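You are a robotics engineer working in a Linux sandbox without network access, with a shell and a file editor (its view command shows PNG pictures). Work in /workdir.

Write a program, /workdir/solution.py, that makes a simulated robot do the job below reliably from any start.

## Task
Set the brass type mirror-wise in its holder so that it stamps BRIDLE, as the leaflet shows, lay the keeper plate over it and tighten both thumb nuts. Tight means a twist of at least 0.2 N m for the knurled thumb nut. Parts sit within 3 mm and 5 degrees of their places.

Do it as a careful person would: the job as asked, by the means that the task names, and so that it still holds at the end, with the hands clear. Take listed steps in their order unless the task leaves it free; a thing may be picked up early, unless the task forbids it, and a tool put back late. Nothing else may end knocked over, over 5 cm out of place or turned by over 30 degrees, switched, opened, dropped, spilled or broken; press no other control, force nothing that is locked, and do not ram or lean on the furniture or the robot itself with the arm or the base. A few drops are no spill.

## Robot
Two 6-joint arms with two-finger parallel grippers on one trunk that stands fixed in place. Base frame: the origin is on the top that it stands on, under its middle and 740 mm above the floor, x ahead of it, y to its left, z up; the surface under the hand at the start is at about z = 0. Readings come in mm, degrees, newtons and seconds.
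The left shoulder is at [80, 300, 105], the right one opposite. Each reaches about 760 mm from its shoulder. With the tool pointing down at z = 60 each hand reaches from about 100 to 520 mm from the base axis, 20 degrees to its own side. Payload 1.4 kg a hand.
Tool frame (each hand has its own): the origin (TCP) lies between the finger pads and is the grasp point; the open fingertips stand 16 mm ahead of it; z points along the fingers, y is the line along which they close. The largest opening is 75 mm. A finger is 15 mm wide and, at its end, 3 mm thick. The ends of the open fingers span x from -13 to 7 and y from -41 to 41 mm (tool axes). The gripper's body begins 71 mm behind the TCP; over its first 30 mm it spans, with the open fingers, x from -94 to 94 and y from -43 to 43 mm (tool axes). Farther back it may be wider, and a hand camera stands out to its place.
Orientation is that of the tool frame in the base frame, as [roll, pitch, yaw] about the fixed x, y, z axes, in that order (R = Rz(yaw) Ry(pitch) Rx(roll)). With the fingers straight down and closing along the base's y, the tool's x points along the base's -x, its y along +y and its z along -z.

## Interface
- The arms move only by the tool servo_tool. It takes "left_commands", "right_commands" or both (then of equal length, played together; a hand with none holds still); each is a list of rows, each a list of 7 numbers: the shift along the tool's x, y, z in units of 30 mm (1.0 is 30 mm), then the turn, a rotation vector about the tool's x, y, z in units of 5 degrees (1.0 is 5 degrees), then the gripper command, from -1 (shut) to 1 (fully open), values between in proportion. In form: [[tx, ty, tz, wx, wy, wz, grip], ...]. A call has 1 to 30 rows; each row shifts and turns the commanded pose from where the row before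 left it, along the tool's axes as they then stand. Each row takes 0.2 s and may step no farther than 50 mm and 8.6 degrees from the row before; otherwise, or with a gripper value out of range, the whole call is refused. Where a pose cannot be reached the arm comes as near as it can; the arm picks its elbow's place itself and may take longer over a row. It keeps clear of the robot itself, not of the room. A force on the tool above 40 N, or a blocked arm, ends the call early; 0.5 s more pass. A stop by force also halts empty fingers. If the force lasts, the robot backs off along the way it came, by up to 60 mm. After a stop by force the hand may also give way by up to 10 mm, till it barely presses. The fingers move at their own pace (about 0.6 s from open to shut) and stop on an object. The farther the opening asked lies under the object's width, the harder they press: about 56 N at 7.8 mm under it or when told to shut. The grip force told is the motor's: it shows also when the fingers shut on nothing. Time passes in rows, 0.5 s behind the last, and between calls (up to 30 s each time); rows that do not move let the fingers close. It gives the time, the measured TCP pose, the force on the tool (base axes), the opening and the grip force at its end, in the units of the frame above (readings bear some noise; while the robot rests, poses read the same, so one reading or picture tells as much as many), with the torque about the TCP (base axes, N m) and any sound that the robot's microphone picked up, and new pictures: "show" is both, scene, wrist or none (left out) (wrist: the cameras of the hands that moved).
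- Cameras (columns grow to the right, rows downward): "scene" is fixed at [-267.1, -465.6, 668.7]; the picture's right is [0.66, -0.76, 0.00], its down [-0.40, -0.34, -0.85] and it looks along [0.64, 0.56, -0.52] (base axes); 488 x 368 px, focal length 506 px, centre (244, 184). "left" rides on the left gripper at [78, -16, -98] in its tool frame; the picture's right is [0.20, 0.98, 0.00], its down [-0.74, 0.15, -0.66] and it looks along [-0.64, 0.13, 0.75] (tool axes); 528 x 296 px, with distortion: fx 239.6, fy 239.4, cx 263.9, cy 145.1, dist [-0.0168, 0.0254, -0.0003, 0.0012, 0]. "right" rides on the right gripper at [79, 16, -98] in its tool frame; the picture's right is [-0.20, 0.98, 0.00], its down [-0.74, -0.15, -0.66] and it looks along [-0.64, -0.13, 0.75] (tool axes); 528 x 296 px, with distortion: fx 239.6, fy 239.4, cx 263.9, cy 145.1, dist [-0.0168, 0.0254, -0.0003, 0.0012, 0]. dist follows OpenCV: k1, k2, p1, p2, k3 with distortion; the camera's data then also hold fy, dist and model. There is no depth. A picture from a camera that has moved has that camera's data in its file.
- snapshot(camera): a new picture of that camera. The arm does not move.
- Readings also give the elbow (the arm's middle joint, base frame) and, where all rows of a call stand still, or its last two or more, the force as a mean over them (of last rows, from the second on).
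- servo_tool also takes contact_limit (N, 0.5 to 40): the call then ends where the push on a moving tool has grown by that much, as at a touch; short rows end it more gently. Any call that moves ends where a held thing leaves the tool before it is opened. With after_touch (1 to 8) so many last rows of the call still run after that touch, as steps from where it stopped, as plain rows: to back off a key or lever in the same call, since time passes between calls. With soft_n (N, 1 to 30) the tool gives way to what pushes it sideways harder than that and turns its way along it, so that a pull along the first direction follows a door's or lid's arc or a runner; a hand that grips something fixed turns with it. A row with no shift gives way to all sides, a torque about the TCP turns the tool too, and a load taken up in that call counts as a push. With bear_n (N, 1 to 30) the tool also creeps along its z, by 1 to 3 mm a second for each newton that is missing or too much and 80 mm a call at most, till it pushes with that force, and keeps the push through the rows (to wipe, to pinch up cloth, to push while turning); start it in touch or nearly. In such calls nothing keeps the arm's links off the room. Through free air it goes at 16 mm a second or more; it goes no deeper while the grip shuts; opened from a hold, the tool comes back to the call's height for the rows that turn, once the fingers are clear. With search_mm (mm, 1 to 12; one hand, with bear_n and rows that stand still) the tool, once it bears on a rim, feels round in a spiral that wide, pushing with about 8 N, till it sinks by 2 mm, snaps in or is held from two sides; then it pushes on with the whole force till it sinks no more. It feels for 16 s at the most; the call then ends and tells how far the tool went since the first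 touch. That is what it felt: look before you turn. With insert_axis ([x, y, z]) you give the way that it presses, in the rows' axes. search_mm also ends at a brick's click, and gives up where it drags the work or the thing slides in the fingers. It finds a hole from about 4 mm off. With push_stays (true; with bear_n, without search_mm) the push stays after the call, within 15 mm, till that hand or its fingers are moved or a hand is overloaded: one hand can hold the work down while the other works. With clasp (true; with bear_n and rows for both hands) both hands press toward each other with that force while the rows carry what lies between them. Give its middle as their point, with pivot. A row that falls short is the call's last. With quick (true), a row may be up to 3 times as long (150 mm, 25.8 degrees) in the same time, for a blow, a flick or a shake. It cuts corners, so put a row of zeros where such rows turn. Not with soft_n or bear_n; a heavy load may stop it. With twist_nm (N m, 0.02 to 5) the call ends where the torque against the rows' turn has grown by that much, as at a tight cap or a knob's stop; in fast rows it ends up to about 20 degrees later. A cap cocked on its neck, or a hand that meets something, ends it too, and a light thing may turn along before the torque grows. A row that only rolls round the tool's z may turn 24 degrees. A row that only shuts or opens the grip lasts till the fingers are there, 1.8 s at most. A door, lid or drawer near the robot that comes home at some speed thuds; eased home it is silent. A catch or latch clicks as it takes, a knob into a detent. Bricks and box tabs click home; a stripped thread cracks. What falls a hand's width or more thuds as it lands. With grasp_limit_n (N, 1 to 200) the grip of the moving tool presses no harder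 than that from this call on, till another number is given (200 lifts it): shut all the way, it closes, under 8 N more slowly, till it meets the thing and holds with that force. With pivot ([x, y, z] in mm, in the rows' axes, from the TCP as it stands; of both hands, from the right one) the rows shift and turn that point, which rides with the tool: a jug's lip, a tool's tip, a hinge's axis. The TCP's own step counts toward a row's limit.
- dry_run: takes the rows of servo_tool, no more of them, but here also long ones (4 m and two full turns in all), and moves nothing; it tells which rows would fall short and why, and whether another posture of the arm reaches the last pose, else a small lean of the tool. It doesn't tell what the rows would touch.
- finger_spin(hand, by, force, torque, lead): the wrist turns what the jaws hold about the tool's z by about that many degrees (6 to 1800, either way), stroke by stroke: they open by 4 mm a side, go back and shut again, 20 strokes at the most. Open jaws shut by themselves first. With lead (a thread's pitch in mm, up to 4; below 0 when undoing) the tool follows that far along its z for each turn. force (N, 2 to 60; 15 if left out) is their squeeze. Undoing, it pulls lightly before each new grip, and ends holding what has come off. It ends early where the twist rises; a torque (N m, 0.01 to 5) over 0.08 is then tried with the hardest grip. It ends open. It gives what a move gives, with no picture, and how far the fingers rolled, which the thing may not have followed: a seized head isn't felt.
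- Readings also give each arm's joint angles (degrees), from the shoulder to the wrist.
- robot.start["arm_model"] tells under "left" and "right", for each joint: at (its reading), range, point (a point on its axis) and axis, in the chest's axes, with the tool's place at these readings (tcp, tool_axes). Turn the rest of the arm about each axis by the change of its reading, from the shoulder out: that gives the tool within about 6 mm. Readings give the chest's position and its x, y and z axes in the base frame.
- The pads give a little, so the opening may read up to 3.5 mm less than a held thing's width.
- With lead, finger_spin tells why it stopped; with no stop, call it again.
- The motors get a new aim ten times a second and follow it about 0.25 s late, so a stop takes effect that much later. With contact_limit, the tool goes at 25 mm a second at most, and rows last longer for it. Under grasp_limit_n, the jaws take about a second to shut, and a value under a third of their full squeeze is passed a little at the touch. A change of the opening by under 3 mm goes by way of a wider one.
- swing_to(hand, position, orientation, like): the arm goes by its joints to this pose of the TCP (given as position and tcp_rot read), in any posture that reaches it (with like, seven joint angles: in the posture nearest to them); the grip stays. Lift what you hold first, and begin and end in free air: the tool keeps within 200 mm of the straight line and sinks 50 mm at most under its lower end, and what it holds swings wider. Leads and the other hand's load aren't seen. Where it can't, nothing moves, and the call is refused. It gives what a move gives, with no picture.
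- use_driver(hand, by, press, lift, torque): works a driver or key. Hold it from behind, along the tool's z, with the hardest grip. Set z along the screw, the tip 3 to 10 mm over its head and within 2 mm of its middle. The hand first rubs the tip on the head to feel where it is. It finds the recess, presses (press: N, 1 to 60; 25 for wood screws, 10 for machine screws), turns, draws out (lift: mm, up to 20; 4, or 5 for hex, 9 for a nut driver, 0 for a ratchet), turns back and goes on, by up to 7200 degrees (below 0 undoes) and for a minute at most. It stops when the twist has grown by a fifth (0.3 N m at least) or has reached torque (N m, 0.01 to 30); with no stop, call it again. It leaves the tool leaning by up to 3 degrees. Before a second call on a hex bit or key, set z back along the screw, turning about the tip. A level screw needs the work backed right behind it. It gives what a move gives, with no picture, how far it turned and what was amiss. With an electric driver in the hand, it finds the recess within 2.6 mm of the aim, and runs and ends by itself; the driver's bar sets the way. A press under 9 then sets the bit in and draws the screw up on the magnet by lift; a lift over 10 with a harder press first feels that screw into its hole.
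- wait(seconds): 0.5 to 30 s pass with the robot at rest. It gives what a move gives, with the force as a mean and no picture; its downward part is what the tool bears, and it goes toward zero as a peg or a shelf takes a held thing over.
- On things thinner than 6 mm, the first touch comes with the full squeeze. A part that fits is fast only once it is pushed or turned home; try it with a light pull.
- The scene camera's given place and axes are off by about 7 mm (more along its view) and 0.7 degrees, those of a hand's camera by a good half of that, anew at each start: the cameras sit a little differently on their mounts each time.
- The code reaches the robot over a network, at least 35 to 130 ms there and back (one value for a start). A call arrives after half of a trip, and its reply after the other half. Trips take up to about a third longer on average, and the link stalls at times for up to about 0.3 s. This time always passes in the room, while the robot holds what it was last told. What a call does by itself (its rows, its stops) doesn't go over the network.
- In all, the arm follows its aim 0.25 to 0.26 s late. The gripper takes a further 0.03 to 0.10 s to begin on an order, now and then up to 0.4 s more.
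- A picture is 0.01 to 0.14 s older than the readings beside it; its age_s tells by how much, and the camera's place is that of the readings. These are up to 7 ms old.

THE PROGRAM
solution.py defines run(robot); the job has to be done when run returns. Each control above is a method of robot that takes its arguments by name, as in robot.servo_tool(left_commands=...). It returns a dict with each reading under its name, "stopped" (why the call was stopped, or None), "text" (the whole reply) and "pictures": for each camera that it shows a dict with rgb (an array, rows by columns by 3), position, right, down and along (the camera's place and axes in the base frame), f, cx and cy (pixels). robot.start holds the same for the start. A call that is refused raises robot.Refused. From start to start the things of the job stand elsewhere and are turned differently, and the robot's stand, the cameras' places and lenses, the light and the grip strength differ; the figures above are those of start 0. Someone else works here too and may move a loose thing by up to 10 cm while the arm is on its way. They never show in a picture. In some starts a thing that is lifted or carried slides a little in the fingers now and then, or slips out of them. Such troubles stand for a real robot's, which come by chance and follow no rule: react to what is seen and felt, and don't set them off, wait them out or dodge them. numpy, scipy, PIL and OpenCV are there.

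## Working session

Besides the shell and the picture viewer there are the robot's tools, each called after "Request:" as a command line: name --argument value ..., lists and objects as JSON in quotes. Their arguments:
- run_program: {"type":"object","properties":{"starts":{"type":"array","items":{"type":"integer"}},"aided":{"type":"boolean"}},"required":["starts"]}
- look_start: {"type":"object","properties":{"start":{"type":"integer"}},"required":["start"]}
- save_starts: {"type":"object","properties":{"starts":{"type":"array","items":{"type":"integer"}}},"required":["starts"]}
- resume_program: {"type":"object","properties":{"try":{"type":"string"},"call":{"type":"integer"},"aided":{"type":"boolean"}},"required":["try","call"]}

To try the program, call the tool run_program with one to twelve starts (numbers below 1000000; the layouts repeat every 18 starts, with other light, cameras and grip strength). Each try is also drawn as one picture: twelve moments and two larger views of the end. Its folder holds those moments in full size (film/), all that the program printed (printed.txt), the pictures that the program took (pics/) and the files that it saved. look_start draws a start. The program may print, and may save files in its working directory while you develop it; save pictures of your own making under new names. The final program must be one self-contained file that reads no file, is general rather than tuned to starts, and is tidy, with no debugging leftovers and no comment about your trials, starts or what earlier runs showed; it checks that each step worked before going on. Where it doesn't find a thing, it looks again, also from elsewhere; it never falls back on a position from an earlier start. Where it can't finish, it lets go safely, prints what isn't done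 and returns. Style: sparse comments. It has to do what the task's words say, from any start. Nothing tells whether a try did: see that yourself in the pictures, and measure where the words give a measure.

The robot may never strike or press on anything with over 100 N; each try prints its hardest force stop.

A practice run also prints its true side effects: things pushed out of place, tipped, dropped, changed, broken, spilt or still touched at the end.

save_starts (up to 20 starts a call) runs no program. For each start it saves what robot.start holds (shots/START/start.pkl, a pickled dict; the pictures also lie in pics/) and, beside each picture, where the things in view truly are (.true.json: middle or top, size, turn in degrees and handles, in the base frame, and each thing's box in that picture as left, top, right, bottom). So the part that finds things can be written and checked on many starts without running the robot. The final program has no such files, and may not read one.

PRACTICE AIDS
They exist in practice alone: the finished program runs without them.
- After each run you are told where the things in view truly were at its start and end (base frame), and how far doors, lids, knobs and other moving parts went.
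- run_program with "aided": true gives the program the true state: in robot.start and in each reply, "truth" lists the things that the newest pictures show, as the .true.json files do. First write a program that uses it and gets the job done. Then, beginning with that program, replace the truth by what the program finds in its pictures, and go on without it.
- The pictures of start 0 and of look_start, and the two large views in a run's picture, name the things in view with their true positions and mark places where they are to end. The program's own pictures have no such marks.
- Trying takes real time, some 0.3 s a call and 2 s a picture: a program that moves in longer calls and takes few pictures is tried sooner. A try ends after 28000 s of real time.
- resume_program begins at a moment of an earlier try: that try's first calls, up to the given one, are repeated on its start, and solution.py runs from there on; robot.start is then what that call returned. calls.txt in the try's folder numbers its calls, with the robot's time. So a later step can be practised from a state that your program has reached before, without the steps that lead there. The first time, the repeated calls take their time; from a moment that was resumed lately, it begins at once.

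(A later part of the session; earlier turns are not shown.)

```bash
cd /workdir; cat src/d_world.py
```

```text
# ---------------------------------------------------------------- what is known of the table

FIT_FLOOR = np.diag(np.array([.25, .25, .35, .4, .4, .4]) ** 2)
ASKEW = np.array([12, 12, 10, 4, 4, 4])
WORK_AREA = (90, 620), (-380, 620)
SLABS = {
    'plate': (PLATE, BOARD + PLATE_REST, 7, [(-110, -68, -19, 19), (68, 110, -19, 19)],
              [(-110, 110, 32, 44), (-110, 110, -44, -32), (124, 136, -20, 20), (-136, -124, -20, 20), (-50, 50, -5, 5)]),
    'holder': (HOLDER, BOARD, 15, [(-112, -65, -24, 24), (-60, 60, -24, 24), (65, 112, -24, 24)],
               [(-110, 110, 42, 54), (-110, 110, -54, -42), (130, 142, -24, 24), (-142, -130, -24, 24)]),
}


def resting(shift, angle):
    return np.array([shift, shift, .3, .2, .2, angle])


class Thing:
    """While an arm holds it, its pose is in that arm's tool frame."""

    def __init__(self, name, shape, where, slot):
        self.name, self.shape, self.pose, self.slot = name, shape, where, slot
        self.hand, self.seen, self.misses = None, -1, 0
        self.title = f'the {name} block' if name in LETTERS else f'the {name}'
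        self.small = norm(shape.hi - shape.lo) < 100

    def where(self):
        return self.hand.tool @ self.pose if self.hand else self.pose

    def centre(self):
        return carry(self.where(), self.shape.centre)


class World:
    def __init__(self):
        self.arms, self.things, self.hints, self.vacated, self.glimpses = [], [], [], [], {}
        self.cov = np.zeros((0, 0))
        self.pictures = 0

    def extend(self, doubt):
        n = len(self.cov)
        self.cov = np.pad(self.cov, (0, len(doubt)))
        slot = np.arange(n, n + len(doubt))
        self.cov[slot, slot] = doubt ** 2
        return slot

    def add(self, name, shape, where, doubt):
        self.things.append(Thing(name, shape, where, self.extend(doubt)))
        return self.things[-1]

    def all(self, name):
        return [thing for thing in self.things if thing.name == name]

    def get(self, name):
        return next(iter(self.all(name)), None)

    def sure(self, name):
        return [thing for thing in self.all(name) if not thing.misses]

    def forget(self, thing):
        self.things.remove(thing)
        if thing.slot[-1] == len(self.cov) - 1:
            self.cov = self.cov[:-6, :-6]

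    def lose(self, thing):
        spot = np.r_[thing.centre()[:2], BOARD + 10]
        self.forget(thing)
        self.hints.insert(0, (thing.name, spot))
        self.vacated.append(spot)

    def miss(self, thing):
        thing.misses += 1
        self.vacated.append(thing.centre())

    def inland(self, spots):
        """How far spots lie inside the edge of the work board, to which the holder is fixed."""
        return (BOARD_SIZE - np.abs(carry(inv(self.get('holder').pose), spots)[..., :2] - BOARD_CENTRE)).min(-1)

    def ground(self, spots):
        return BOARD * (self.inland(spots) > 0)

    def hint(self, kind, spot):
        if all(norm(spot - other) > 25 for _, other in self.hints):
            self.hints.append((kind, spot))

    def adopt(self, thing):
        """A newly found thing takes the place of the hints at it and of its former self."""
        self.hints = [hint for hint in self.hints if thing.shape.distance(carry(inv(thing.pose), [hint[1]]))[0] > 18]
        alike = self.all(thing.name)
        if len(alike) > (2 if thing.name in ('nut', 'block') else 1):
            self.forget(max(alike[:-1], key=lambda other: (other.misses, -other.seen)))

    def loosen(self, thing, doubt):
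        self.cov[thing.slot, thing.slot] += np.asarray(doubt) ** 2

    def relocate(self, thing, where, doubt, hand=None):
        self.cov[thing.slot, :] = self.cov[:, thing.slot] = 0
        thing.pose, thing.hand, thing.misses = where, hand, 0
        self.loosen(thing, doubt)

    def travelled(self, arm, angle):
        """The local play of an arm is forgotten as its joints move."""
        kept, slot = np.exp(-angle / 25), arm.slot[PLAY]
        change = np.zeros(len(arm.slot))
        change[PLAY] = (kept - 1) * arm.model.errors[PLAY]
        arm.model = arm.model.changed(change)
        self.cov[slot, :] *= kept
        self.cov[:, slot] *= kept
        self.cov[slot, slot] += (1 - kept ** 2) * ARM_DOUBT[PLAY] ** 2

    def expect(self, arm, thing, slopes):
        """A thing's pose in the camera and its slopes over the state; without a thing, the hand's own."""
        H = np.zeros((6, len(self.cov)))
        if thing is None or thing.hand:
            M = inv(arm.model.mount) @ (thing.pose if thing else np.eye(4))
            H[:, arm.slot[MOUNT]] = -adjoint(inv(M))
        else:
            M = inv(arm.camera) @ thing.pose
            H[:, arm.slot] = -adjoint(inv(M)) @ slopes
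        if thing:
            H[:, thing.slot] = np.kron(np.eye(2), thing.pose[:3, :3].T)
        return M, H

    def absorb(self, arm, thing, fit, slopes, floor=FIT_FLOOR):
        noise, total = 2 * np.eye(6) + fit.A @ floor @ fit.A.T, np.zeros(len(self.cov))
        for _ in range(2):
            M, H = self.expect(arm, thing, slopes)
            H = fit.A @ H
            gain = np.linalg.solve(H @ self.cov @ H.T + noise, H @ self.cov).T
            step = gain @ (fit.b - fit.A @ twist_of(inv(fit.M) @ M) + H @ total) - total
            total += step
            for each in self.arms:
                each.model = each.model.changed(step[each.slot])
            for each in self.things:
                d = step[each.slot]
                each.pose = pose(each.pose[:3, 3] + d[:3], turn(d[3:]) @ each.pose[:3, :3])
        self.cov -= gain @ H @ self.cov
        self.cov = (self.cov + self.cov.T) / 2


class Sighting:
    """One picture taken in: known things are followed, and what they leave unexplained is searched."""

    def __init__(self, world, arm, picture):
        self.world, self.arm, self.view = world, arm, View(picture)
        self.slopes = arm.model.camera_slopes(arm.q)
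        world.pictures += 1
        if arm.finger_fits < 3 and arm.opening > 35 and not arm.held:
            self.fit_fingers()
        self.view.mask = self.view.hand_mask(arm.model.mount, arm.opening, 3 if arm.finger_fits else 20)
        for thing in sorted(world.things, key=self.rank):
            if thing.hand in (None, arm):
                self.follow(thing)
        for name in SLABS:
            if not world.sure(name):
                self.find_slab(name)
        if world.get('holder') and not world.sure('leaflet'):
            self.find_leaflet()
        self.searched = bool(world.get('holder') and world.get('leaflet'))
        if self.searched:
            world.hints = [hint for hint in world.hints if not arm.in_sight(arm.camera, hint[1][None], self.view.mask, 360)]
            self.find_blocks()
            self.find_nuts()
        arm.sightings += any(thing.seen == world.pictures for thing in world.things)

    def rank(self, thing):
        return not thing.hand, thing.name != 'holder', thing.name == 'leaflet', norm(thing.centre() - self.arm.camera[:3, 3])

    def relative(self, thing):
        return self.world.expect(self.arm, thing, self.slopes)[0]

    def blockers(self, thing):
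        return [(other.shape, self.relative(other)) for other in self.world.things
                if other is not thing and other.name != 'leaflet' and other.hand in (None, self.arm)
                and not other.misses and self.may_hide(other, thing, self.arm.camera[:3, 3])]

    def fit(self, thing, slack=(0,) * 6):
        M, H = self.world.expect(self.arm, thing, self.slopes)
        cov = H @ self.world.cov @ H.T + (H[:, thing.slot] * np.square(slack)) @ H[:, thing.slot].T + FIT_FLOOR
        return Fit(self.view, thing.shape, M, cov, self.blockers(thing)).best()

    @staticmethod
    def may_hide(near, far, eye):
        a, b = near.centre() - eye, far.centre() - eye
        size_a, size_b = (norm(thing.shape.hi - thing.shape.lo) / 2 for thing in (near, far))
        return norm(a) - size_a < norm(b) + size_b and norm(a / norm(a) - b / norm(b)) < size_a / norm(a) + size_b / norm(b)

    def accept(self, thing, fit):
        self.world.absorb(self.arm, thing, fit, self.slopes)
        thing.seen, thing.misses = self.world.pictures, 0

    def fit_fingers(self):
        M, H = self.world.expect(self.arm, None, self.slopes)
        cov, view = H @ self.world.cov @ H.T, self.view
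        plain, view.image = view.image, np.log(view.image) / 2
        fit = Fit(view, finger_shape(self.arm.opening), M, cov).best(3)
        view.image, view.tensors = plain, {}
        if fit.support > .6:
            self.world.absorb(self.arm, None, fit, self.slopes, FIT_FLOOR / 2)
            self.arm.finger_fits += 1

    def exposure(self, thing):
        """The share of a thing that should be in sight."""
        points = carry(self.relative(thing), thing.shape.points)
        seen = self.view.sees(points, self.view.mask) & (norm(points, axis=1) < (380 if thing.small else 480))
        for shape, N in self.blockers(thing):
            seen &= ~shape.hides(carry(inv(N), points), inv(N)[:3, 3], 0)
        return seen.mean()

    def credible(self, thing, fit, new=False):
        if fit.count < 25 or fit.support < (.62 if new else .55 if thing.small else .45):
            return False
        if thing.name == 'nut' and not thing.hand:
            return self.nut_colours(fit.M)
        if thing.name in LETTERS and not thing.hand:
            scores = read_letter(self.view, fit.M)
            if not scores:
                return not new
            rival = max(score for (letter, _), score in scores.items() if letter != thing.name)
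            return scores[thing.name, 0] > (max(.78, rival + .08) if new else max(.5, rival - .05))
        return True

    def follow(self, thing):
        exposure = self.exposure(thing)
        if exposure < (.12 if not thing.small else .2 if thing.hand else .4):
            return
        fit = self.fit(thing)
        if not self.credible(thing, fit) or fit.support < .7 and thing.small:
            slack = (5, 2, 5, 3, 12, 3) if thing.hand else resting(6, 10 if thing.small else 2)
            wider = self.fit(thing, slack)
            if wider.support > max(fit.support + .1, .6) and self.credible(thing, wider):
                self.world.loosen(thing, slack)
                fit = wider
        if self.credible(thing, fit):
            self.accept(thing, fit)
        elif exposure > (.75 if thing.small else .4) and (not thing.small or norm(fit.prior[:3, 3]) < 300):
            self.world.miss(thing)
            if thing.misses > 1 and thing.small and not thing.hand:
                self.world.forget(thing)

    def try_new(self, name, shape, where, doubt):
        """Adds a thing if the picture bears it out."""
        thing = self.world.add(name, shape, where, doubt)
        fit = self.fit(thing)
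        if self.credible(thing, fit, True):
            self.accept(thing, fit)
            self.world.adopt(thing)
            return thing
        self.world.forget(thing)

    def covered(self, things, margin):
        mask = self.view.mask.copy()
        for thing in things:
            if thing.hand in (None, self.arm):
                mask |= self.view.silhouette(thing.shape, self.relative(thing))
        return grown(mask, margin) > 0

    def find_slab(self, name):
        shape, foot, height, inside, outside = SLABS[name]
        known = self.covered([thing for thing in self.world.things if not thing.misses], 2)
        score, where = find_slab(self.view, self.arm.camera, known, foot + height, inside, outside, range(-180, 0, 4))
        moved = name == 'plate' and self.world.get('rests')
        found = score > .72 and self.try_new(name, shape, raised(where, -height), ASKEW if moved else resting(12, 4))
        if found and name == 'plate' and not moved:
            self.world.add('rests', RESTS, raised(found.pose, -PLATE_REST), resting(3, 1))
        if not found and score > self.world.glimpses.get(name, (.45,))[0]:
            self.world.glimpses[name] = score, where

    def find_leaflet(self):
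        for end in (1, -1):
            def mirrored(patches):
                return [(*sorted((end * x0, end * x1)), y0, y1) for x0, x1, y0, y1 in patches]
            score, corner = find_slab(self.view, self.arm.camera, self.view.mask, BOARD + 2,
                                      mirrored([(-30, -4, 3, 14), (-130, -60, 3, 14), (-110, -50, 70, 100)]),
                                      mirrored([(-110, 0, -18, -4), (8, 34, -4, 10)]), range(-130, -49, 4))
            if score > .8:
                where = raised(corner, -1) @ pose((-210 * end, 0, 0), rot('x', LEAFLET_LEAN))
                behind_holder = abs((inv(self.world.get('holder').pose) @ where)[0, 3]) < 70
                if behind_holder and self.try_new('leaflet', LEAFLET, where, np.array([8, 8, .5, .3, .5, 3])):
                    return

    def on_level(self, uv, height):
        way = self.arm.camera[:3, :3] @ self.view.ray(uv)
        return self.arm.camera[:3, 3] + way * (height - self.arm.camera[2, 3]) / min(way[2], -1e-3)

    def spots(self, mask, height):
        """Blobs of a mask: each with its spot at that height over the ground and its size in square millimetres."""
        for blob, area, centre in blobs(mask, 30):
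            spot = self.on_level(centre, self.world.ground(self.on_level(centre, BOARD + height)) + height)
            distance = norm(spot - self.arm.camera[:3, 3])
            if distance < 430 and all(lo < v < hi for v, (lo, hi) in zip(spot, WORK_AREA)):
                yield blob, spot, area * (distance / self.view.f[0]) ** 2 / norm(self.view.ray(centre)) ** 3

    def find_blocks(self):
        known = self.covered([thing for thing in self.world.things if not thing.misses and thing.name != 'holder'], 3)
        brass = cv2.morphologyEx((self.view.brass & ~known).astype(np.uint8), cv2.MORPH_CLOSE, np.ones((5, 5)))
        for blob, spot, size in self.spots(brass, 15):
            if size > 150 and not self.find_upright(spot) and not self.find_lying(blob, spot, known):
                self.world.hint('block', spot)

    def find_upright(self, spot):
        camera = self.arm.camera
        for score, letter, M in find_letter(self.view, inv(camera) @ flat(*spot[:2], spot[2] - 15, 0))[:2]:
            former = self.world.get(letter)
            if score > .65 and not (former and (former.hand or former.seen == self.world.pictures)):
                if self.try_new(letter, BLOCKS[letter], camera @ M, resting(2, 5)):
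                    return True
        return False

    def find_lying(self, blob, spot, known):
        """Tries the ways a block can rest against a blob that is wholly in sight."""
        back, around = inv(self.arm.camera), grown(blob.astype(np.uint8), 2) > 0
        if norm(carry(back, spot)) > 290 or (around & np.pad(known[1:-1, 1:-1], 1, constant_values=True)).any():
            return False
        middle, options = self.view.project(carry(back, spot)), []
        for rest, yaw in itertools.product(BLOCK_RESTS, range(0, 360, 15)):
            where = flat(*spot[:2], spot[2] - 15, yaw) @ rest
            match, shift = outline_match(self.view, back @ where, blob)
            options.append((match, shifted(where, self.on_level(middle + shift, spot[2]) - spot)))
        fitted = []
        for _, where in sorted(options, key=lambda option: -option[0])[:6]:
            axes = np.kron(np.eye(2), where[:3, :3].T)
            fit = Fit(self.view, PLAIN_BLOCK, back @ where, axes * np.square([3, 3, 2, 2, 2, 8]) @ axes.T).best()
            fitted.append((fit.support + outline_match(self.view, fit.M, blob)[0], self.arm.camera @ fit.M, where))
        score, found, where = max(fitted, key=lambda option: option[0])
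        if score < 1.4 or where[2, 2] > .5:
            return False
        spin = turn_of(found @ inv(where))[2]
        where = swung(shifted(where, np.r_[(found - where)[:2, 3], 0]), rot('z', spin), found[:3, 3])
        return self.try_new('block', PLAIN_BLOCK, where, np.array([3, 3, 1, 1.5, 1.5, 4]))

    def nut_colours(self, M):
        uv = self.view.project(carry(M, ring(0, 11.5, 8.5, 16)[:, :3]))[None]
        return np.mean((sample(self.view.shade, uv) < .5) & (sample(self.view.grey.astype(np.uint8), uv) > 0)) > .7

    def find_nuts(self):
        known = self.covered([thing for thing in self.world.things if not thing.misses], 4)
        dark = (self.view.grey & (self.view.shade < .45) & ~known).astype(np.uint8)
        for blob, spot, size in self.spots(cv2.morphologyEx(dark, cv2.MORPH_OPEN, np.ones((3, 3))), 7):
            if 120 < size < 1000 and len(self.world.sure('nut')) < 2:
                around = grown(blob.astype(np.uint8), 8) > grown(blob.astype(np.uint8), 4)
                found = self.try_new('nut', NUT, flat(*spot[:2], spot[2] - 7, 0), resting(4, .1))
                if not found and self.view.wood[around].mean() > .5:
                    self.world.hint('nut', spot)
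```

```bash
cd /workdir; cat src/e_arm.py
```

```text
# ---------------------------------------------------------------- arms

TRAVEL_HEIGHT, SIDE_WALL, UNSEEN_BEYOND = 62.0, 690.0, 460.0
UNKNOWN = Shape([line((0, 0, 0), (0, 0, 9))], [box(20, 20, 0, 44)])
RANDOM = np.random.default_rng(1)


class Arm:
    def __init__(self, robot, world, side):
        self.robot, self.world, self.side, self.name = robot, world, side, 'left' if side > 0 else 'right'
        self.slot, self.grip, self.held = world.extend(ARM_DOUBT), 1.0, None
        self.finger_fits = self.sightings = self.width = 0
        world.arms.append(self)
        picture = robot.start['pictures'][self.name]
        u, _, v = np.linalg.svd(np.array([picture['right'], picture['down'], picture['along']]).T)
        reading = self.reading_in(robot.start)
        self.lens, self.q = Lens(picture), inverse(reading, side)
        self.model = Calibration(side, inv(reading) @ pose(picture['position'], u @ v), np.zeros(len(ARM_DOUBT)))
        self.read(robot.start)
        self.aim = self.reading

    def reading_in(self, reply):
        roll, pitch, yaw = reply[self.name + '_tcp_rot']
        return pose(reply[self.name + '_position'], rot('z', yaw) @ rot('y', pitch) @ rot('x', roll))

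    def read(self, reply):
        self.reading = self.reading_in(reply)
        self.opening, self.force = reply[self.name + '_gripper_width'], np.array(reply[self.name + '_contact_force'])
        self.moment = np.array(reply[self.name + '_moment'])
        q = inverse(self.reading, self.side)
        if q is not None:
            self.world.travelled(self, np.abs(q - self.q).max())
            self.q = q

    @property
    def tool(self):
        return self.model.tool(self.q)

    @property
    def camera(self):
        return self.model.camera(self.q)

    # ---- room to move

    def outline(self, T, opening, load):
        points = hand_points(round(opening))
        return carry(T, points if load is None else np.r_[points, load])

    @property
    def load(self):
        return carry(self.held.pose, self.held.shape.points) if self.held else None

    def lowest(self, T):
        return self.outline(T, self.opening, self.load)[:, 2].min()

    @property
    def other(self):
        return next(arm for arm in self.world.arms if arm is not self)

    def clearance(self, q, opening, load=None, skip=(), other_q=Q_PARK):
        """Least distance, up to 20, of the fingers and their load from everything known; the arm's bulk counts wider."""
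        fine, balls = self.outline(self.model.tool(q), opening, load), self.balls(q)
        points, radii = np.r_[fine, balls[:, :3]], np.r_[np.zeros(len(fine)), balls[:, 3] + 5]
        far = np.r_[self.other.balls(other_q), [(*self.other.model.tool(other_q)[:3, 3], 60)]]
        gaps = [20, (balls[:, 2] - balls[:, 3]).min() - BOARD - 5, (SIDE_WALL - np.abs(points[:, 1]) - radii).min(),
                (norm(balls[:, None, :3] - far[:, :3], axis=2) - balls[:, 3:] - far[:, 3]).min() - 30,
                (POLE.distance(points[::-1][:len(balls) + 40]) - radii[::-1][:len(balls) + 40]).min() - 10]
        if not self.world.get('leaflet'):
            gaps.append((UNSEEN_BEYOND + .45 * points[:, 2] - points[:, 0] - radii).min())
        low = points[:, 2] - radii < 85
        obstacles = [(thing.shape, thing.pose) for thing in self.world.things if not thing.hand and thing not in skip]
        obstacles += [(UNKNOWN, flat(*spot[:2], 0, 0)) for _, spot in self.world.hints]
        for shape, where in obstacles:
            near = low & (norm(points - where[:3, 3], axis=1) - radii < norm(shape.hi) + 20) | (shape is LEAFLET)
            if near.any():
                gaps.append((shape.distance(carry(inv(where), points[near])) - radii[near]).min() - 6 * (shape is LEAFLET))
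        return min(gaps)

    def balls(self, q):
        balls = arm_balls(q + self.model.offsets(q), self.side)
        return np.c_[carry(self.model.base, balls[:, :3]), balls[:, 3]]

    def above(self, T, load):
        return raised(T, max(0, TRAVEL_HEIGHT + 2 - self.outline(T, 20, load)[:, 2].min()))

    def can_work(self, T, opening, load, skip, room=2.5, margin=5.0):
        """Whether the hand can come straight down to T."""
        top, hand = self.above(T, load), self.outline(T, opening, None)
        if (hand[:, 2] < self.world.ground(hand) + 2).any():
            return False
        for height in (0, top[2, 3] - T[2, 3], 18):
            q = self.model.joints(raised(T, height), margin)
            if q is None or self.clearance(q, opening, load, skip) < room:
                return False
        return True

    def route(self, goal):
        """Joint steps to the goal, bowed upward or aside as far as it takes to pass over everything."""
        floor = min(TRAVEL_HEIGHT - 6, self.lowest(self.tool) - 1, self.lowest(self.model.tool(goal)) - 1)
        gap = functools.partial(self.clearance, opening=self.opening, load=self.load, other_q=self.other.q)
        room = min(6, gap(self.q) - 1, gap(goal) - 1)
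        bows = [(0, -lift, fold, 0, 0, 0) for lift, fold in ((0, 0), (3, 0), (6, 0), (10, 4), (18, 14), (28, 26))]
        for bow in bows + list(RANDOM.normal((0, -15, 10, 0, 0, 0), (15, 12, 15, 15, 15, 5), (25, 6))):
            s = np.linspace(0, 1, 3 + int(np.abs(goal - self.q).max() / 5))[1:, None]
            path = self.q + s * (goal - self.q) + np.sin(np.pi * s) * bow
            if all(in_range(q, 1) and self.lowest(self.model.tool(q)) > floor for q in path[:-1]):
                if all(gap(q) > room for q in path[:-1]):
                    return path
        return None

    # ---- moving

    def play(self, poses, rest=0, start=None, **options):
        """Leads the hand through poses, as the readings have them, from where it is. Tells why it was stopped."""
        poses = [self.reading if start is None else start, *poses]
        steps = [twist_of(inv(a) @ b) for a, b in zip(poses, poses[1:])] + [np.zeros(6)] * rest
        rows = [[*map(float, step / (30, 30, 30, 5, 5, 5)), float(self.grip)] for step in steps]
        self.aim = poses[-1]
        for first in range(0, len(rows), 30):
            last = first + 30 >= len(rows)
            wanted = {name: value for name, value in options.items() if last or name != 'show'}
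            if self.call('servo_tool', **{self.name + '_commands': rows[first:first + 30]}, **wanted):
                return self.reply['stopped']
        return None

    def call(self, control, **arguments):
        self.reply = getattr(self.robot, control)(**arguments)
        for arm in self.world.arms:
            arm.read(self.reply)
        if self.held and self.opening < self.width - 8:
            thing, self.held = self.held, None
            self.world.lose(thing)
            self.set_opening(self.width + 8)
            raise Setback(f'{thing.title} slipped out of the hand')
        return self.reply['stopped']

    def poses_along(self, path, stride=36.0, swing=7.0):
        """Poses at even steps along a path of joints."""
        path = np.r_[[self.q], path]
        poses = [forward(q, self.side) for q in path]
        steps = np.array([twist_of(inv(a) @ b) for a, b in zip(poses, poses[1:])])
        length = np.r_[0, np.cumsum(np.maximum(norm(steps[:, :3], axis=1) / stride, norm(steps[:, 3:], axis=1) / swing) + 1e-6)]
        marks = np.linspace(0, length[-1], 1 + int(np.ceil(length[-1])))[1:]
        return [forward(q, self.side) for q in np.array([np.interp(marks, length, joint) for joint in path.T]).T]

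    def travel(self, goal):
        self.rise()
        for _ in range(3):
            path = self.route(goal)
            if path is None:
                raise Setback(f'the {self.name} arm has no free way')
            if self.play(self.poses_along(path), 1):
                raise Setback(f'the {self.name} arm was stopped: {self.reply["stopped"]}')
            if np.abs(self.q - goal).max() < 5:
                return

    def line(self, start, T, stride):
        """Read poses that lead the true tool straight to T."""
        q = self.model.joints(T, 0.5)
        if q is None:
            raise Setback(f'the {self.name} arm cannot reach')
        d = twist_of(inv(start) @ forward(q, self.side))
        n = int(np.ceil(max(norm(d[:3]) / stride, norm(d[3:]) / min(8.5, 3 + stride / 2), 1e-3)))
        return [start @ twist(d * (i + 1) / n) for i in range(n)]

    def move(self, T, stride=20.0, **options):
        return self.play(self.line(self.reading, T, stride), **options)

    def press(self, targets, stride=3.0, **options):
        """Leads the aim on from where it was left; the soft joints turn what the hand lags behind into force."""
        poses = [self.aim]
        for T in targets:
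            poses += self.line(poses[-1], T, stride)
        return self.play(poses[1:], start=self.aim, **options)

    def ease(self, share=.65):
        self.play([self.aim @ twist(share * twist_of(inv(self.aim) @ self.reading))], 1, self.aim)

    def error(self, T):
        """What the true tool lacks to T, in the base's axes."""
        return np.r_[T[:3, 3] - self.tool[:3, 3], turn_of(T @ inv(self.tool))]

    def settle(self, T, shift, angle, tries=5):
        """The joints stick, so the hand is nudged until it is near enough."""
        for _ in range(tries):
            error = self.error(T)
            if norm(error[:2]) < shift and abs(error[2]) < 1.5 * shift and norm(error[3:]) < angle:
                return True
            self.move(T)
        return False

    def lower(self, T, limit=22):
        """Comes down to T, and tells whether nothing was in the way."""
        for _ in range(3):
            before = self.tool[2, 3]
            if not self.move(T, 5, contact_limit=limit):
                return True
            if before - self.tool[2, 3] < 2:
                break
        return self.error(T)[2] > -3

    def rise(self):
        for _ in range(4):
            missing = TRAVEL_HEIGHT - self.lowest(self.tool)
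            if missing < 4:
                return
            for lift in (missing + 2, missing / 2):
                if self.model.joints(raised(self.tool, lift), 1) is not None:
                    self.move(raised(self.tool, lift))
                    break
            else:
                self.play(self.poses_along([self.q - (0, min(missing / 6 + 1, 8), 0, 0, 0, 0)], 15))

    def set_opening(self, opening, rest=3, **options):
        """Without rest, the fingers get there during the next move."""
        self.grip, self.opening = np.clip(opening / 37.5 - 1, -1, 1), opening
        return self.play([], rest, self.aim, **options)

    def parked(self):
        return np.abs(self.q - Q_PARK).max() < 8

    def park(self):
        if not self.parked():
            self.travel(Q_PARK)

    # ---- looking

    def look(self):
        self.play([], 1, self.aim, show='wrist')
        return Sighting(self.world, self, self.reply['pictures'][self.name])

    def in_sight(self, camera, points, mask, reach, facing=UP):
        away = camera[:3, 3] - points
        distance = norm(away, axis=1)
        return self.lens.sees(carry(inv(camera), points), mask, 18) & (distance < reach) & (away @ facing > .58 * distance)

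    def viewpoint(self, points, reach, facing=UP):
        """Joints from which the camera sees the most of these points, with the number seen."""
        mask, found = self.lens.hand_mask(self.model.mount, self.opening, 16), []
        for target in points[RANDOM.integers(len(points), size=700)]:
            azimuth = np.degrees(np.arctan2(*(target - arm_base(self.side))[1::-1]))
            lean, roll, spin, across, up, far = RANDOM.uniform((-15, -35, -110, -.6, -.45, .55), (40, 35, 110, .6, .1, .95))
            R = rot('z', azimuth) @ rot('y', -lean) @ rot('x', roll) @ rot('z', spin) @ DOWN
            ray = np.array([across, up, 1])
            T = pose(target - R @ carry(self.model.mount, ray / norm(ray) * far * reach), R)
            q = self.model.joints(T, 5)
            if q is not None and self.lowest(T) > TRAVEL_HEIGHT + (0 if self.sightings > 2 else 25):
                seen = self.in_sight(T @ self.model.mount, points, mask, reach, facing).sum()
                found.append((seen * (1 - np.abs(q - self.q).max() / 900), seen, q))
        for _, seen, q in sorted(found, key=lambda entry: -entry[0])[:60]:
            if seen and self.clearance(q, self.opening, self.load) > 10:
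                return seen, q
        return 0, None
```

```bash
cd /workdir; cat src/f_job.py
```

```text
# ---------------------------------------------------------------- finding things

class Scout:
    def __init__(self, robot):
        self.world = World()
        self.arms = [Arm(robot, self.world, side) for side in (1, -1)]
        self.cells = grid(np.arange(120, 590, 25), np.arange(-340, 600, 25), (BOARD + 15,))
        self.unseen, self.bare = np.ones(len(self.cells), bool), np.zeros(len(self.cells), bool)
        for arm in self.arms:
            Sighting(self.world, arm, robot.start['pictures'][arm.name])

    def use(self, arm):
        for other in self.arms:
            if other is not arm:
                other.park()
        return arm

    def look(self, arm):
        sighting = arm.look()
        view = sighting.view
        if sighting.searched:
            seen = arm.in_sight(arm.camera, self.cells, grown(view.mask, 12), 350)
            patch = self.cells[:, None] + np.r_[ring(0, -15, 28, 8)[:, :3], [(0, 0, -15)]]
            wood = sample(view.wood.astype(np.uint8), view.project(carry(inv(arm.camera), patch)))
            self.unseen &= ~seen
            self.bare |= seen & wood.all(1)
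        return sighting

    def look_at(self, points, reach, facing=UP, arms=None):
        """Takes a picture of as many of the points as one arm can see."""
        options = [(*arm.viewpoint(points, reach, facing), arm) for arm in arms or self.arms]
        seen, q, arm = max(options, key=lambda option: option[0] * (1 if option[2].parked() else 1.3))
        if not seen:
            return None
        self.use(arm).travel(q)
        return self.look(arm)

    def find_slab(self, name, guess):
        for attempt in range(10):
            if self.world.sure(name):
                return self.world.get(name)
            where = shifted(guess, RANDOM.normal(0, (8 * attempt, 15 * attempt, 0)))
            if attempt % 2:
                _, where = self.world.glimpses.pop(name, (0, where))
            self.world.glimpses.pop(name, None)
            self.look_at(carry(where, grid(np.linspace(-140, 140, 9), (-50, 0, 50), (0,))), 380)
        raise Setback(f'the {name} was not found')

    def find_plate(self):
        former = self.world.get('plate')
        return self.find_slab('plate', former.where() if former else self.world.get('holder').pose @ flat(0, -110, 0, 0))

    def find_leaflet(self):
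        for attempt in range(8):
            if self.world.sure('leaflet'):
                return
            end = self.world.get('holder').pose @ flat(210 if attempt % 2 else -210, 0, 0, 0)
            self.look_at(carry(end, grid(np.linspace(-120, 120, 7), (100, 140, 200), (0,))), 430)
        raise Setback('the leaflet was not found')

    def search(self, what, found, last_resort=lambda: False):
        """Looks at the hints and at what is unseen of the table, and then over all of it again."""
        visited = []
        for _ in range(40):
            if found():
                return
            while self.world.vacated:
                self.unseen |= norm((self.cells - self.world.vacated.pop())[:, :2], axis=1) < 125
            self.unseen &= LEAFLET.distance(carry(inv(self.world.get('leaflet').pose), self.cells)) > 15
            hints = [spot for _, spot in self.world.hints if sum(norm(spot - other) < 30 for other in visited) < 2]
            if hints and self.unseen.mean() < .25:
                visited.append(hints[0])
                self.look_at(hints[0] + grid((-22, 22), (-22, 22), (-12, 18)), 260)
            elif self.unseen.sum() < 5 or not self.look_at(self.cells[self.unseen], 340):
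                if not last_resort():
                    self.unseen[:] = True
                visited = []
        raise Setback(f'{what} was not found')

    def survey(self):
        for arm in self.arms:
            arm.set_opening(0)
        self.find_slab('holder', flat(420, 110, BOARD, -90))
        self.find_leaflet()
        self.find_plate()
        self.search('the board', lambda: self.unseen.mean() < .2)


# ---------------------------------------------------------------- handling things

LEANS = (0, 10, -10, 20, -20, 30, -30, 40, -40)
SLOTS = dict(zip(WORD, (51.3, 31.1, 10.9, -9.3, -29.5, -50.6)))


class Grasp:
    """The tool's pose on a part: fingers round its upright axis, leaning about the line along which they close."""

    def __init__(self, yaw, lean, width, depth, cost=0):
        R = rot('z', yaw) @ rot('y', lean) @ DOWN
        T = pose(-R @ (0, 0, 10), R)
        self.pose = raised(T, depth - carry(T, hand_points(20))[:, 2].min())
        self.width, self.cost = width, abs(lean) + cost


def grasps_of(thing):
    if thing.name == 'plate':
        grasps = [Grasp(yaw, lean, 46, 3) for yaw in (0, 180) for lean in LEANS[:5]]
    elif thing.name == 'nut':
        grasps = [Grasp(yaw, lean, 26, 3) for yaw in range(0, 360, 30) for lean in LEANS]
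    else:
        grasps = [Grasp(yaw, lean, 22, 14.5) for yaw in (0, 180) for lean in LEANS]
        grasps += [Grasp(yaw, lean, 20, 12.5, 5) for yaw in (90, 270) for lean in LEANS]
    return sorted(grasps, key=lambda grasp: grasp.cost)


def righting_grasps(block):
    """Grasps of a lying block that lean toward its head, each with how it rests when the hand leans the other way."""
    up, floor = block.pose[2, :3], carry(block.pose, block.shape.points)[:, 2].min()
    tilt = np.degrees(np.arccos(np.clip(up[2], -1, 1)))
    yaws, width = ((0, 180), 22) if abs(up[0]) > .7 else ((90, 270), 20)
    for (lean, back), yaw, sign in itertools.product(((38, 40), (33, 40), (38, 33), (27, 40)), yaws, (1, -1)):
        grasp = Grasp(yaw, sign * (tilt - lean), width, 0)
        grasp.pose[:3, 3] = (0, 0, 21.5 if width == 22 else 17) - grasp.pose[:3, :3] @ (0, 0, 10)
        if abs((block.pose @ grasp.pose)[2, 2] + np.cos(np.radians(lean))) < .05:
            lowest = carry(block.pose @ grasp.pose, hand_points(width + 18))[:, 2].min()
            grasp.pose[:3, 3] += up * max(0, floor + 3 - lowest)
            rest = pose(R=turn(-sign * (tilt - lean - back) * grasp.pose[:3, 1]))
            yield grasp, raised(rest, -carry(rest, block.shape.points)[:, 2].min())


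class Handler(Scout):
    def can_take(self, arm, thing, where, grasp, **limits):
        return arm.can_work(where @ grasp.pose, grasp.width + 18, None, [thing], **limits)

    def can_set(self, arm, thing, where, grip, width, final, **limits):
        """Whether the hand, holding the thing by grip, can set it down there and let go."""
        T, load = where @ grip, carry(inv(grip), thing.shape.points)
        if not final:
            return arm.can_work(T, width + 14, load, [thing], room=limits.pop('room', 8), **limits)
        top = arm.above(T, load)
        joints = [arm.model.joints(each, limits.get('margin', 5)) for each in (T, top)]
        return all(q is not None for q in joints) and all(
            arm.clearance(joints[0], opening, None, [thing] + [self.world.get('holder')] * (thing.name == 'plate'))
            > limits.get('room', 1) for opening in (width, width + 8))

    def final_grasps(self, thing, places):
        return [(arm, grasp) for grasp in grasps_of(thing) for arm in self.arms
                if any(self.can_set(arm, thing, place, grasp.pose, grasp.width, True) for place in places)]

    def free_spots(self, thing, arms):
        """Spots on the bare board, the handiest for these arms first."""
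        spots = self.cells[self.bare & (self.world.inland(self.cells) > 45)]
        for other in self.world.things:
            if other is not thing:
                spots = spots[other.shape.distance(carry(inv(other.where()), spots)) > 45]
        for _, hint in self.world.hints:
            spots = spots[norm(spots - hint, axis=1) > 60]
        reaches = np.array([norm(spots - arm_base(arm.side), axis=1) for arm in arms])
        return spots[np.argsort(np.abs(reaches - 330).max(0) + .25 * norm(spots - thing.centre(), axis=1))]

    def resting_place(self, thing, arm, grip, width, rest=np.eye(4)):
        for spot, yaw in itertools.product(self.free_spots(thing, [arm])[:60:3], range(0, 360, 30)):
            where = flat(*spot[:2], BOARD, yaw) @ rest
            if self.can_set(arm, thing, where, grip, width, False, room=4, margin=8):
                return where
        return None

    def waypoints(self, thing, source, finals):
        """Poses on the board from which the thing can be taken to its place, with the cost of that grasp."""
        for spot in self.free_spots(thing, [source, finals[0][0]])[:12]:
            for yaw in range(0, 360, 30) if thing.name != 'nut' else (0,):
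                where = flat(*spot[:2], BOARD, yaw)
                cost = next((grasp.cost for arm, grasp in finals[:24]
                             if self.can_take(arm, thing, where, grasp, room=6, margin=12)), None)
                if cost is not None:
                    yield cost, where

    def best_waypoint(self, thing, arm, grip, width, finals):
        options = []
        for cost, where in self.waypoints(thing, arm, finals):
            for yaw in range(0, 360, 30) if thing.name == 'nut' else (0,):
                if self.can_set(arm, thing, where @ flat(0, 0, 0, yaw), grip, width, False, margin=8):
                    options.append((cost, where @ flat(0, 0, 0, yaw)))
                    break
            if options and (options[-1][0] <= finals[0][1].cost or len(options) > 8):
                break
        return min(options, key=lambda option: option[0])[1] if options else None

    def choose_grasp(self, thing, places):
        finals = self.final_grasps(thing, places)
        if not finals:
            raise Setback(f'no hand can reach the place of {thing.title}')
        for arm, grasp in finals:
            if self.can_take(arm, thing, thing.pose, grasp):
                return arm, grasp
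        options = [(arm, grasp) for grasp in grasps_of(thing) for arm in self.arms]
        for room in (5, 2.5, 1):
            for arm, grasp in options:
                if self.can_take(arm, thing, thing.pose, grasp, room=room):
                    if self.best_waypoint(thing, arm, grasp.pose, grasp.width, finals) is not None:
                        return arm, grasp
        raise Setback(f'no hand can take {thing.title}')

    def hover(self, arm, T):
        q = arm.model.joints(arm.above(T, arm.load), 1)
        if q is None:
            raise Setback(f'the {arm.name} arm cannot reach')
        self.use(arm).travel(q)
        self.look(arm)

    def pick(self, thing, arm, grasp):
        """Takes a thing up; tells whether it was still as the grasp was planned."""
        self.use(arm).rise()
        arm.set_opening(grasp.width + 18, 0)
        self.hover(arm, thing.pose @ grasp.pose)
        if thing.seen != self.world.pictures:
            self.world.miss(thing)
        if thing.misses or not self.can_take(arm, thing, thing.pose, grasp, room=.5, margin=2):
            return False
        T = thing.pose @ grasp.pose
        arm.settle(arm.above(T, None), 2.5, 2)
        if not arm.lower(raised(T, 5)):
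            raise Setback(f'something was in the way of {thing.title}')
        arm.settle(T, 1.2, 1.5)
        in_hand = inv(arm.tool) @ thing.pose
        arm.set_opening(0, 4)
        if abs(arm.opening - grasp.width + 1.5) > 3.5:
            self.world.loosen(thing, resting(8, 15))
            arm.set_opening(grasp.width + 18)
            raise Setback(f'{thing.title} was not caught')
        self.world.relocate(thing, self.squared(in_hand, grasp), (1.5, .4, 1.5, .8, 2, .8), arm)
        arm.held, arm.width = thing, grasp.width
        arm.rise()
        return True

    @staticmethod
    def squared(in_hand, grasp):
        """The jaws centre a thing and turn it square to them."""
        planned = inv(grasp.pose)
        slip = turn_of(in_hand @ grasp.pose)[1]
        return pose((in_hand[0, 3], planned[1, 3], in_hand[2, 3]), rot('y', slip) @ planned[:3, :3])

    def release(self, arm, where, doubt, gap=14):
        thing, arm.held = arm.held, None
        self.world.relocate(thing, where, doubt)
        arm.set_opening(arm.width + gap)
        arm.rise()

    def set_aside(self, arm, where):
        thing = arm.held
        self.hover(arm, where @ inv(thing.pose))
        if not self.can_set(arm, thing, where, inv(thing.pose), arm.width, False, room=1, margin=1):
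            raise Setback(f'something was in the way of setting {thing.title} down')
        T = where @ inv(thing.pose)
        arm.lower(raised(T, 6))
        arm.settle(raised(T, 4), 3, 1.2)
        arm.lower(raised(arm.tool, -arm.lowest(arm.tool) + BOARD - 2), 14)
        arm.ease()
        now = thing.where()
        self.release(arm, flat(*now[:2, 3], BOARD, heading(now)), resting(2, 3))

    def stand_up(self):
        """Rolls a lying block back toward its foot; tells whether there was one."""
        if not self.world.sure('block'):
            return False
        block = max(self.world.sure('block'), key=lambda other: other.seen)
        arms = sorted(self.arms, key=lambda arm: norm(block.centre() - arm_base(arm.side)))
        for room, (grasp, rest), arm in itertools.product((4, 1.5), list(righting_grasps(block)), arms):
            if self.can_take(arm, block, block.pose, grasp, room=room):
                where = self.resting_place(block, arm, grasp.pose, grasp.width, rest)
                if where is not None:
                    if self.pick(block, arm, grasp):
                        self.set_aside(arm, where)
                        self.world.lose(block)
                    return True
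        raise Setback('no hand can take the block that lies on its side')

    def fetch(self, locate, places):
        """Gets a thing into a hand that can set it at one of the places, by way of the board if need be."""
        for _ in range(8):
            thing = locate()
            if not thing.hand and not self.pick(thing, *self.choose_grasp(thing, places())):
                continue
            arm = thing.hand
            for place in places():
                if self.can_set(arm, thing, place, inv(thing.pose), arm.width, True, room=-.5, margin=2):
                    return arm, place
            where = self.best_waypoint(thing, arm, inv(thing.pose), arm.width, self.final_grasps(thing, places()))
            if where is None:
                raise Setback(f'there is no room to set {thing.title} down')
            self.set_aside(arm, where)
        raise Setback(f'{thing.title} could not be brought to its place')
```

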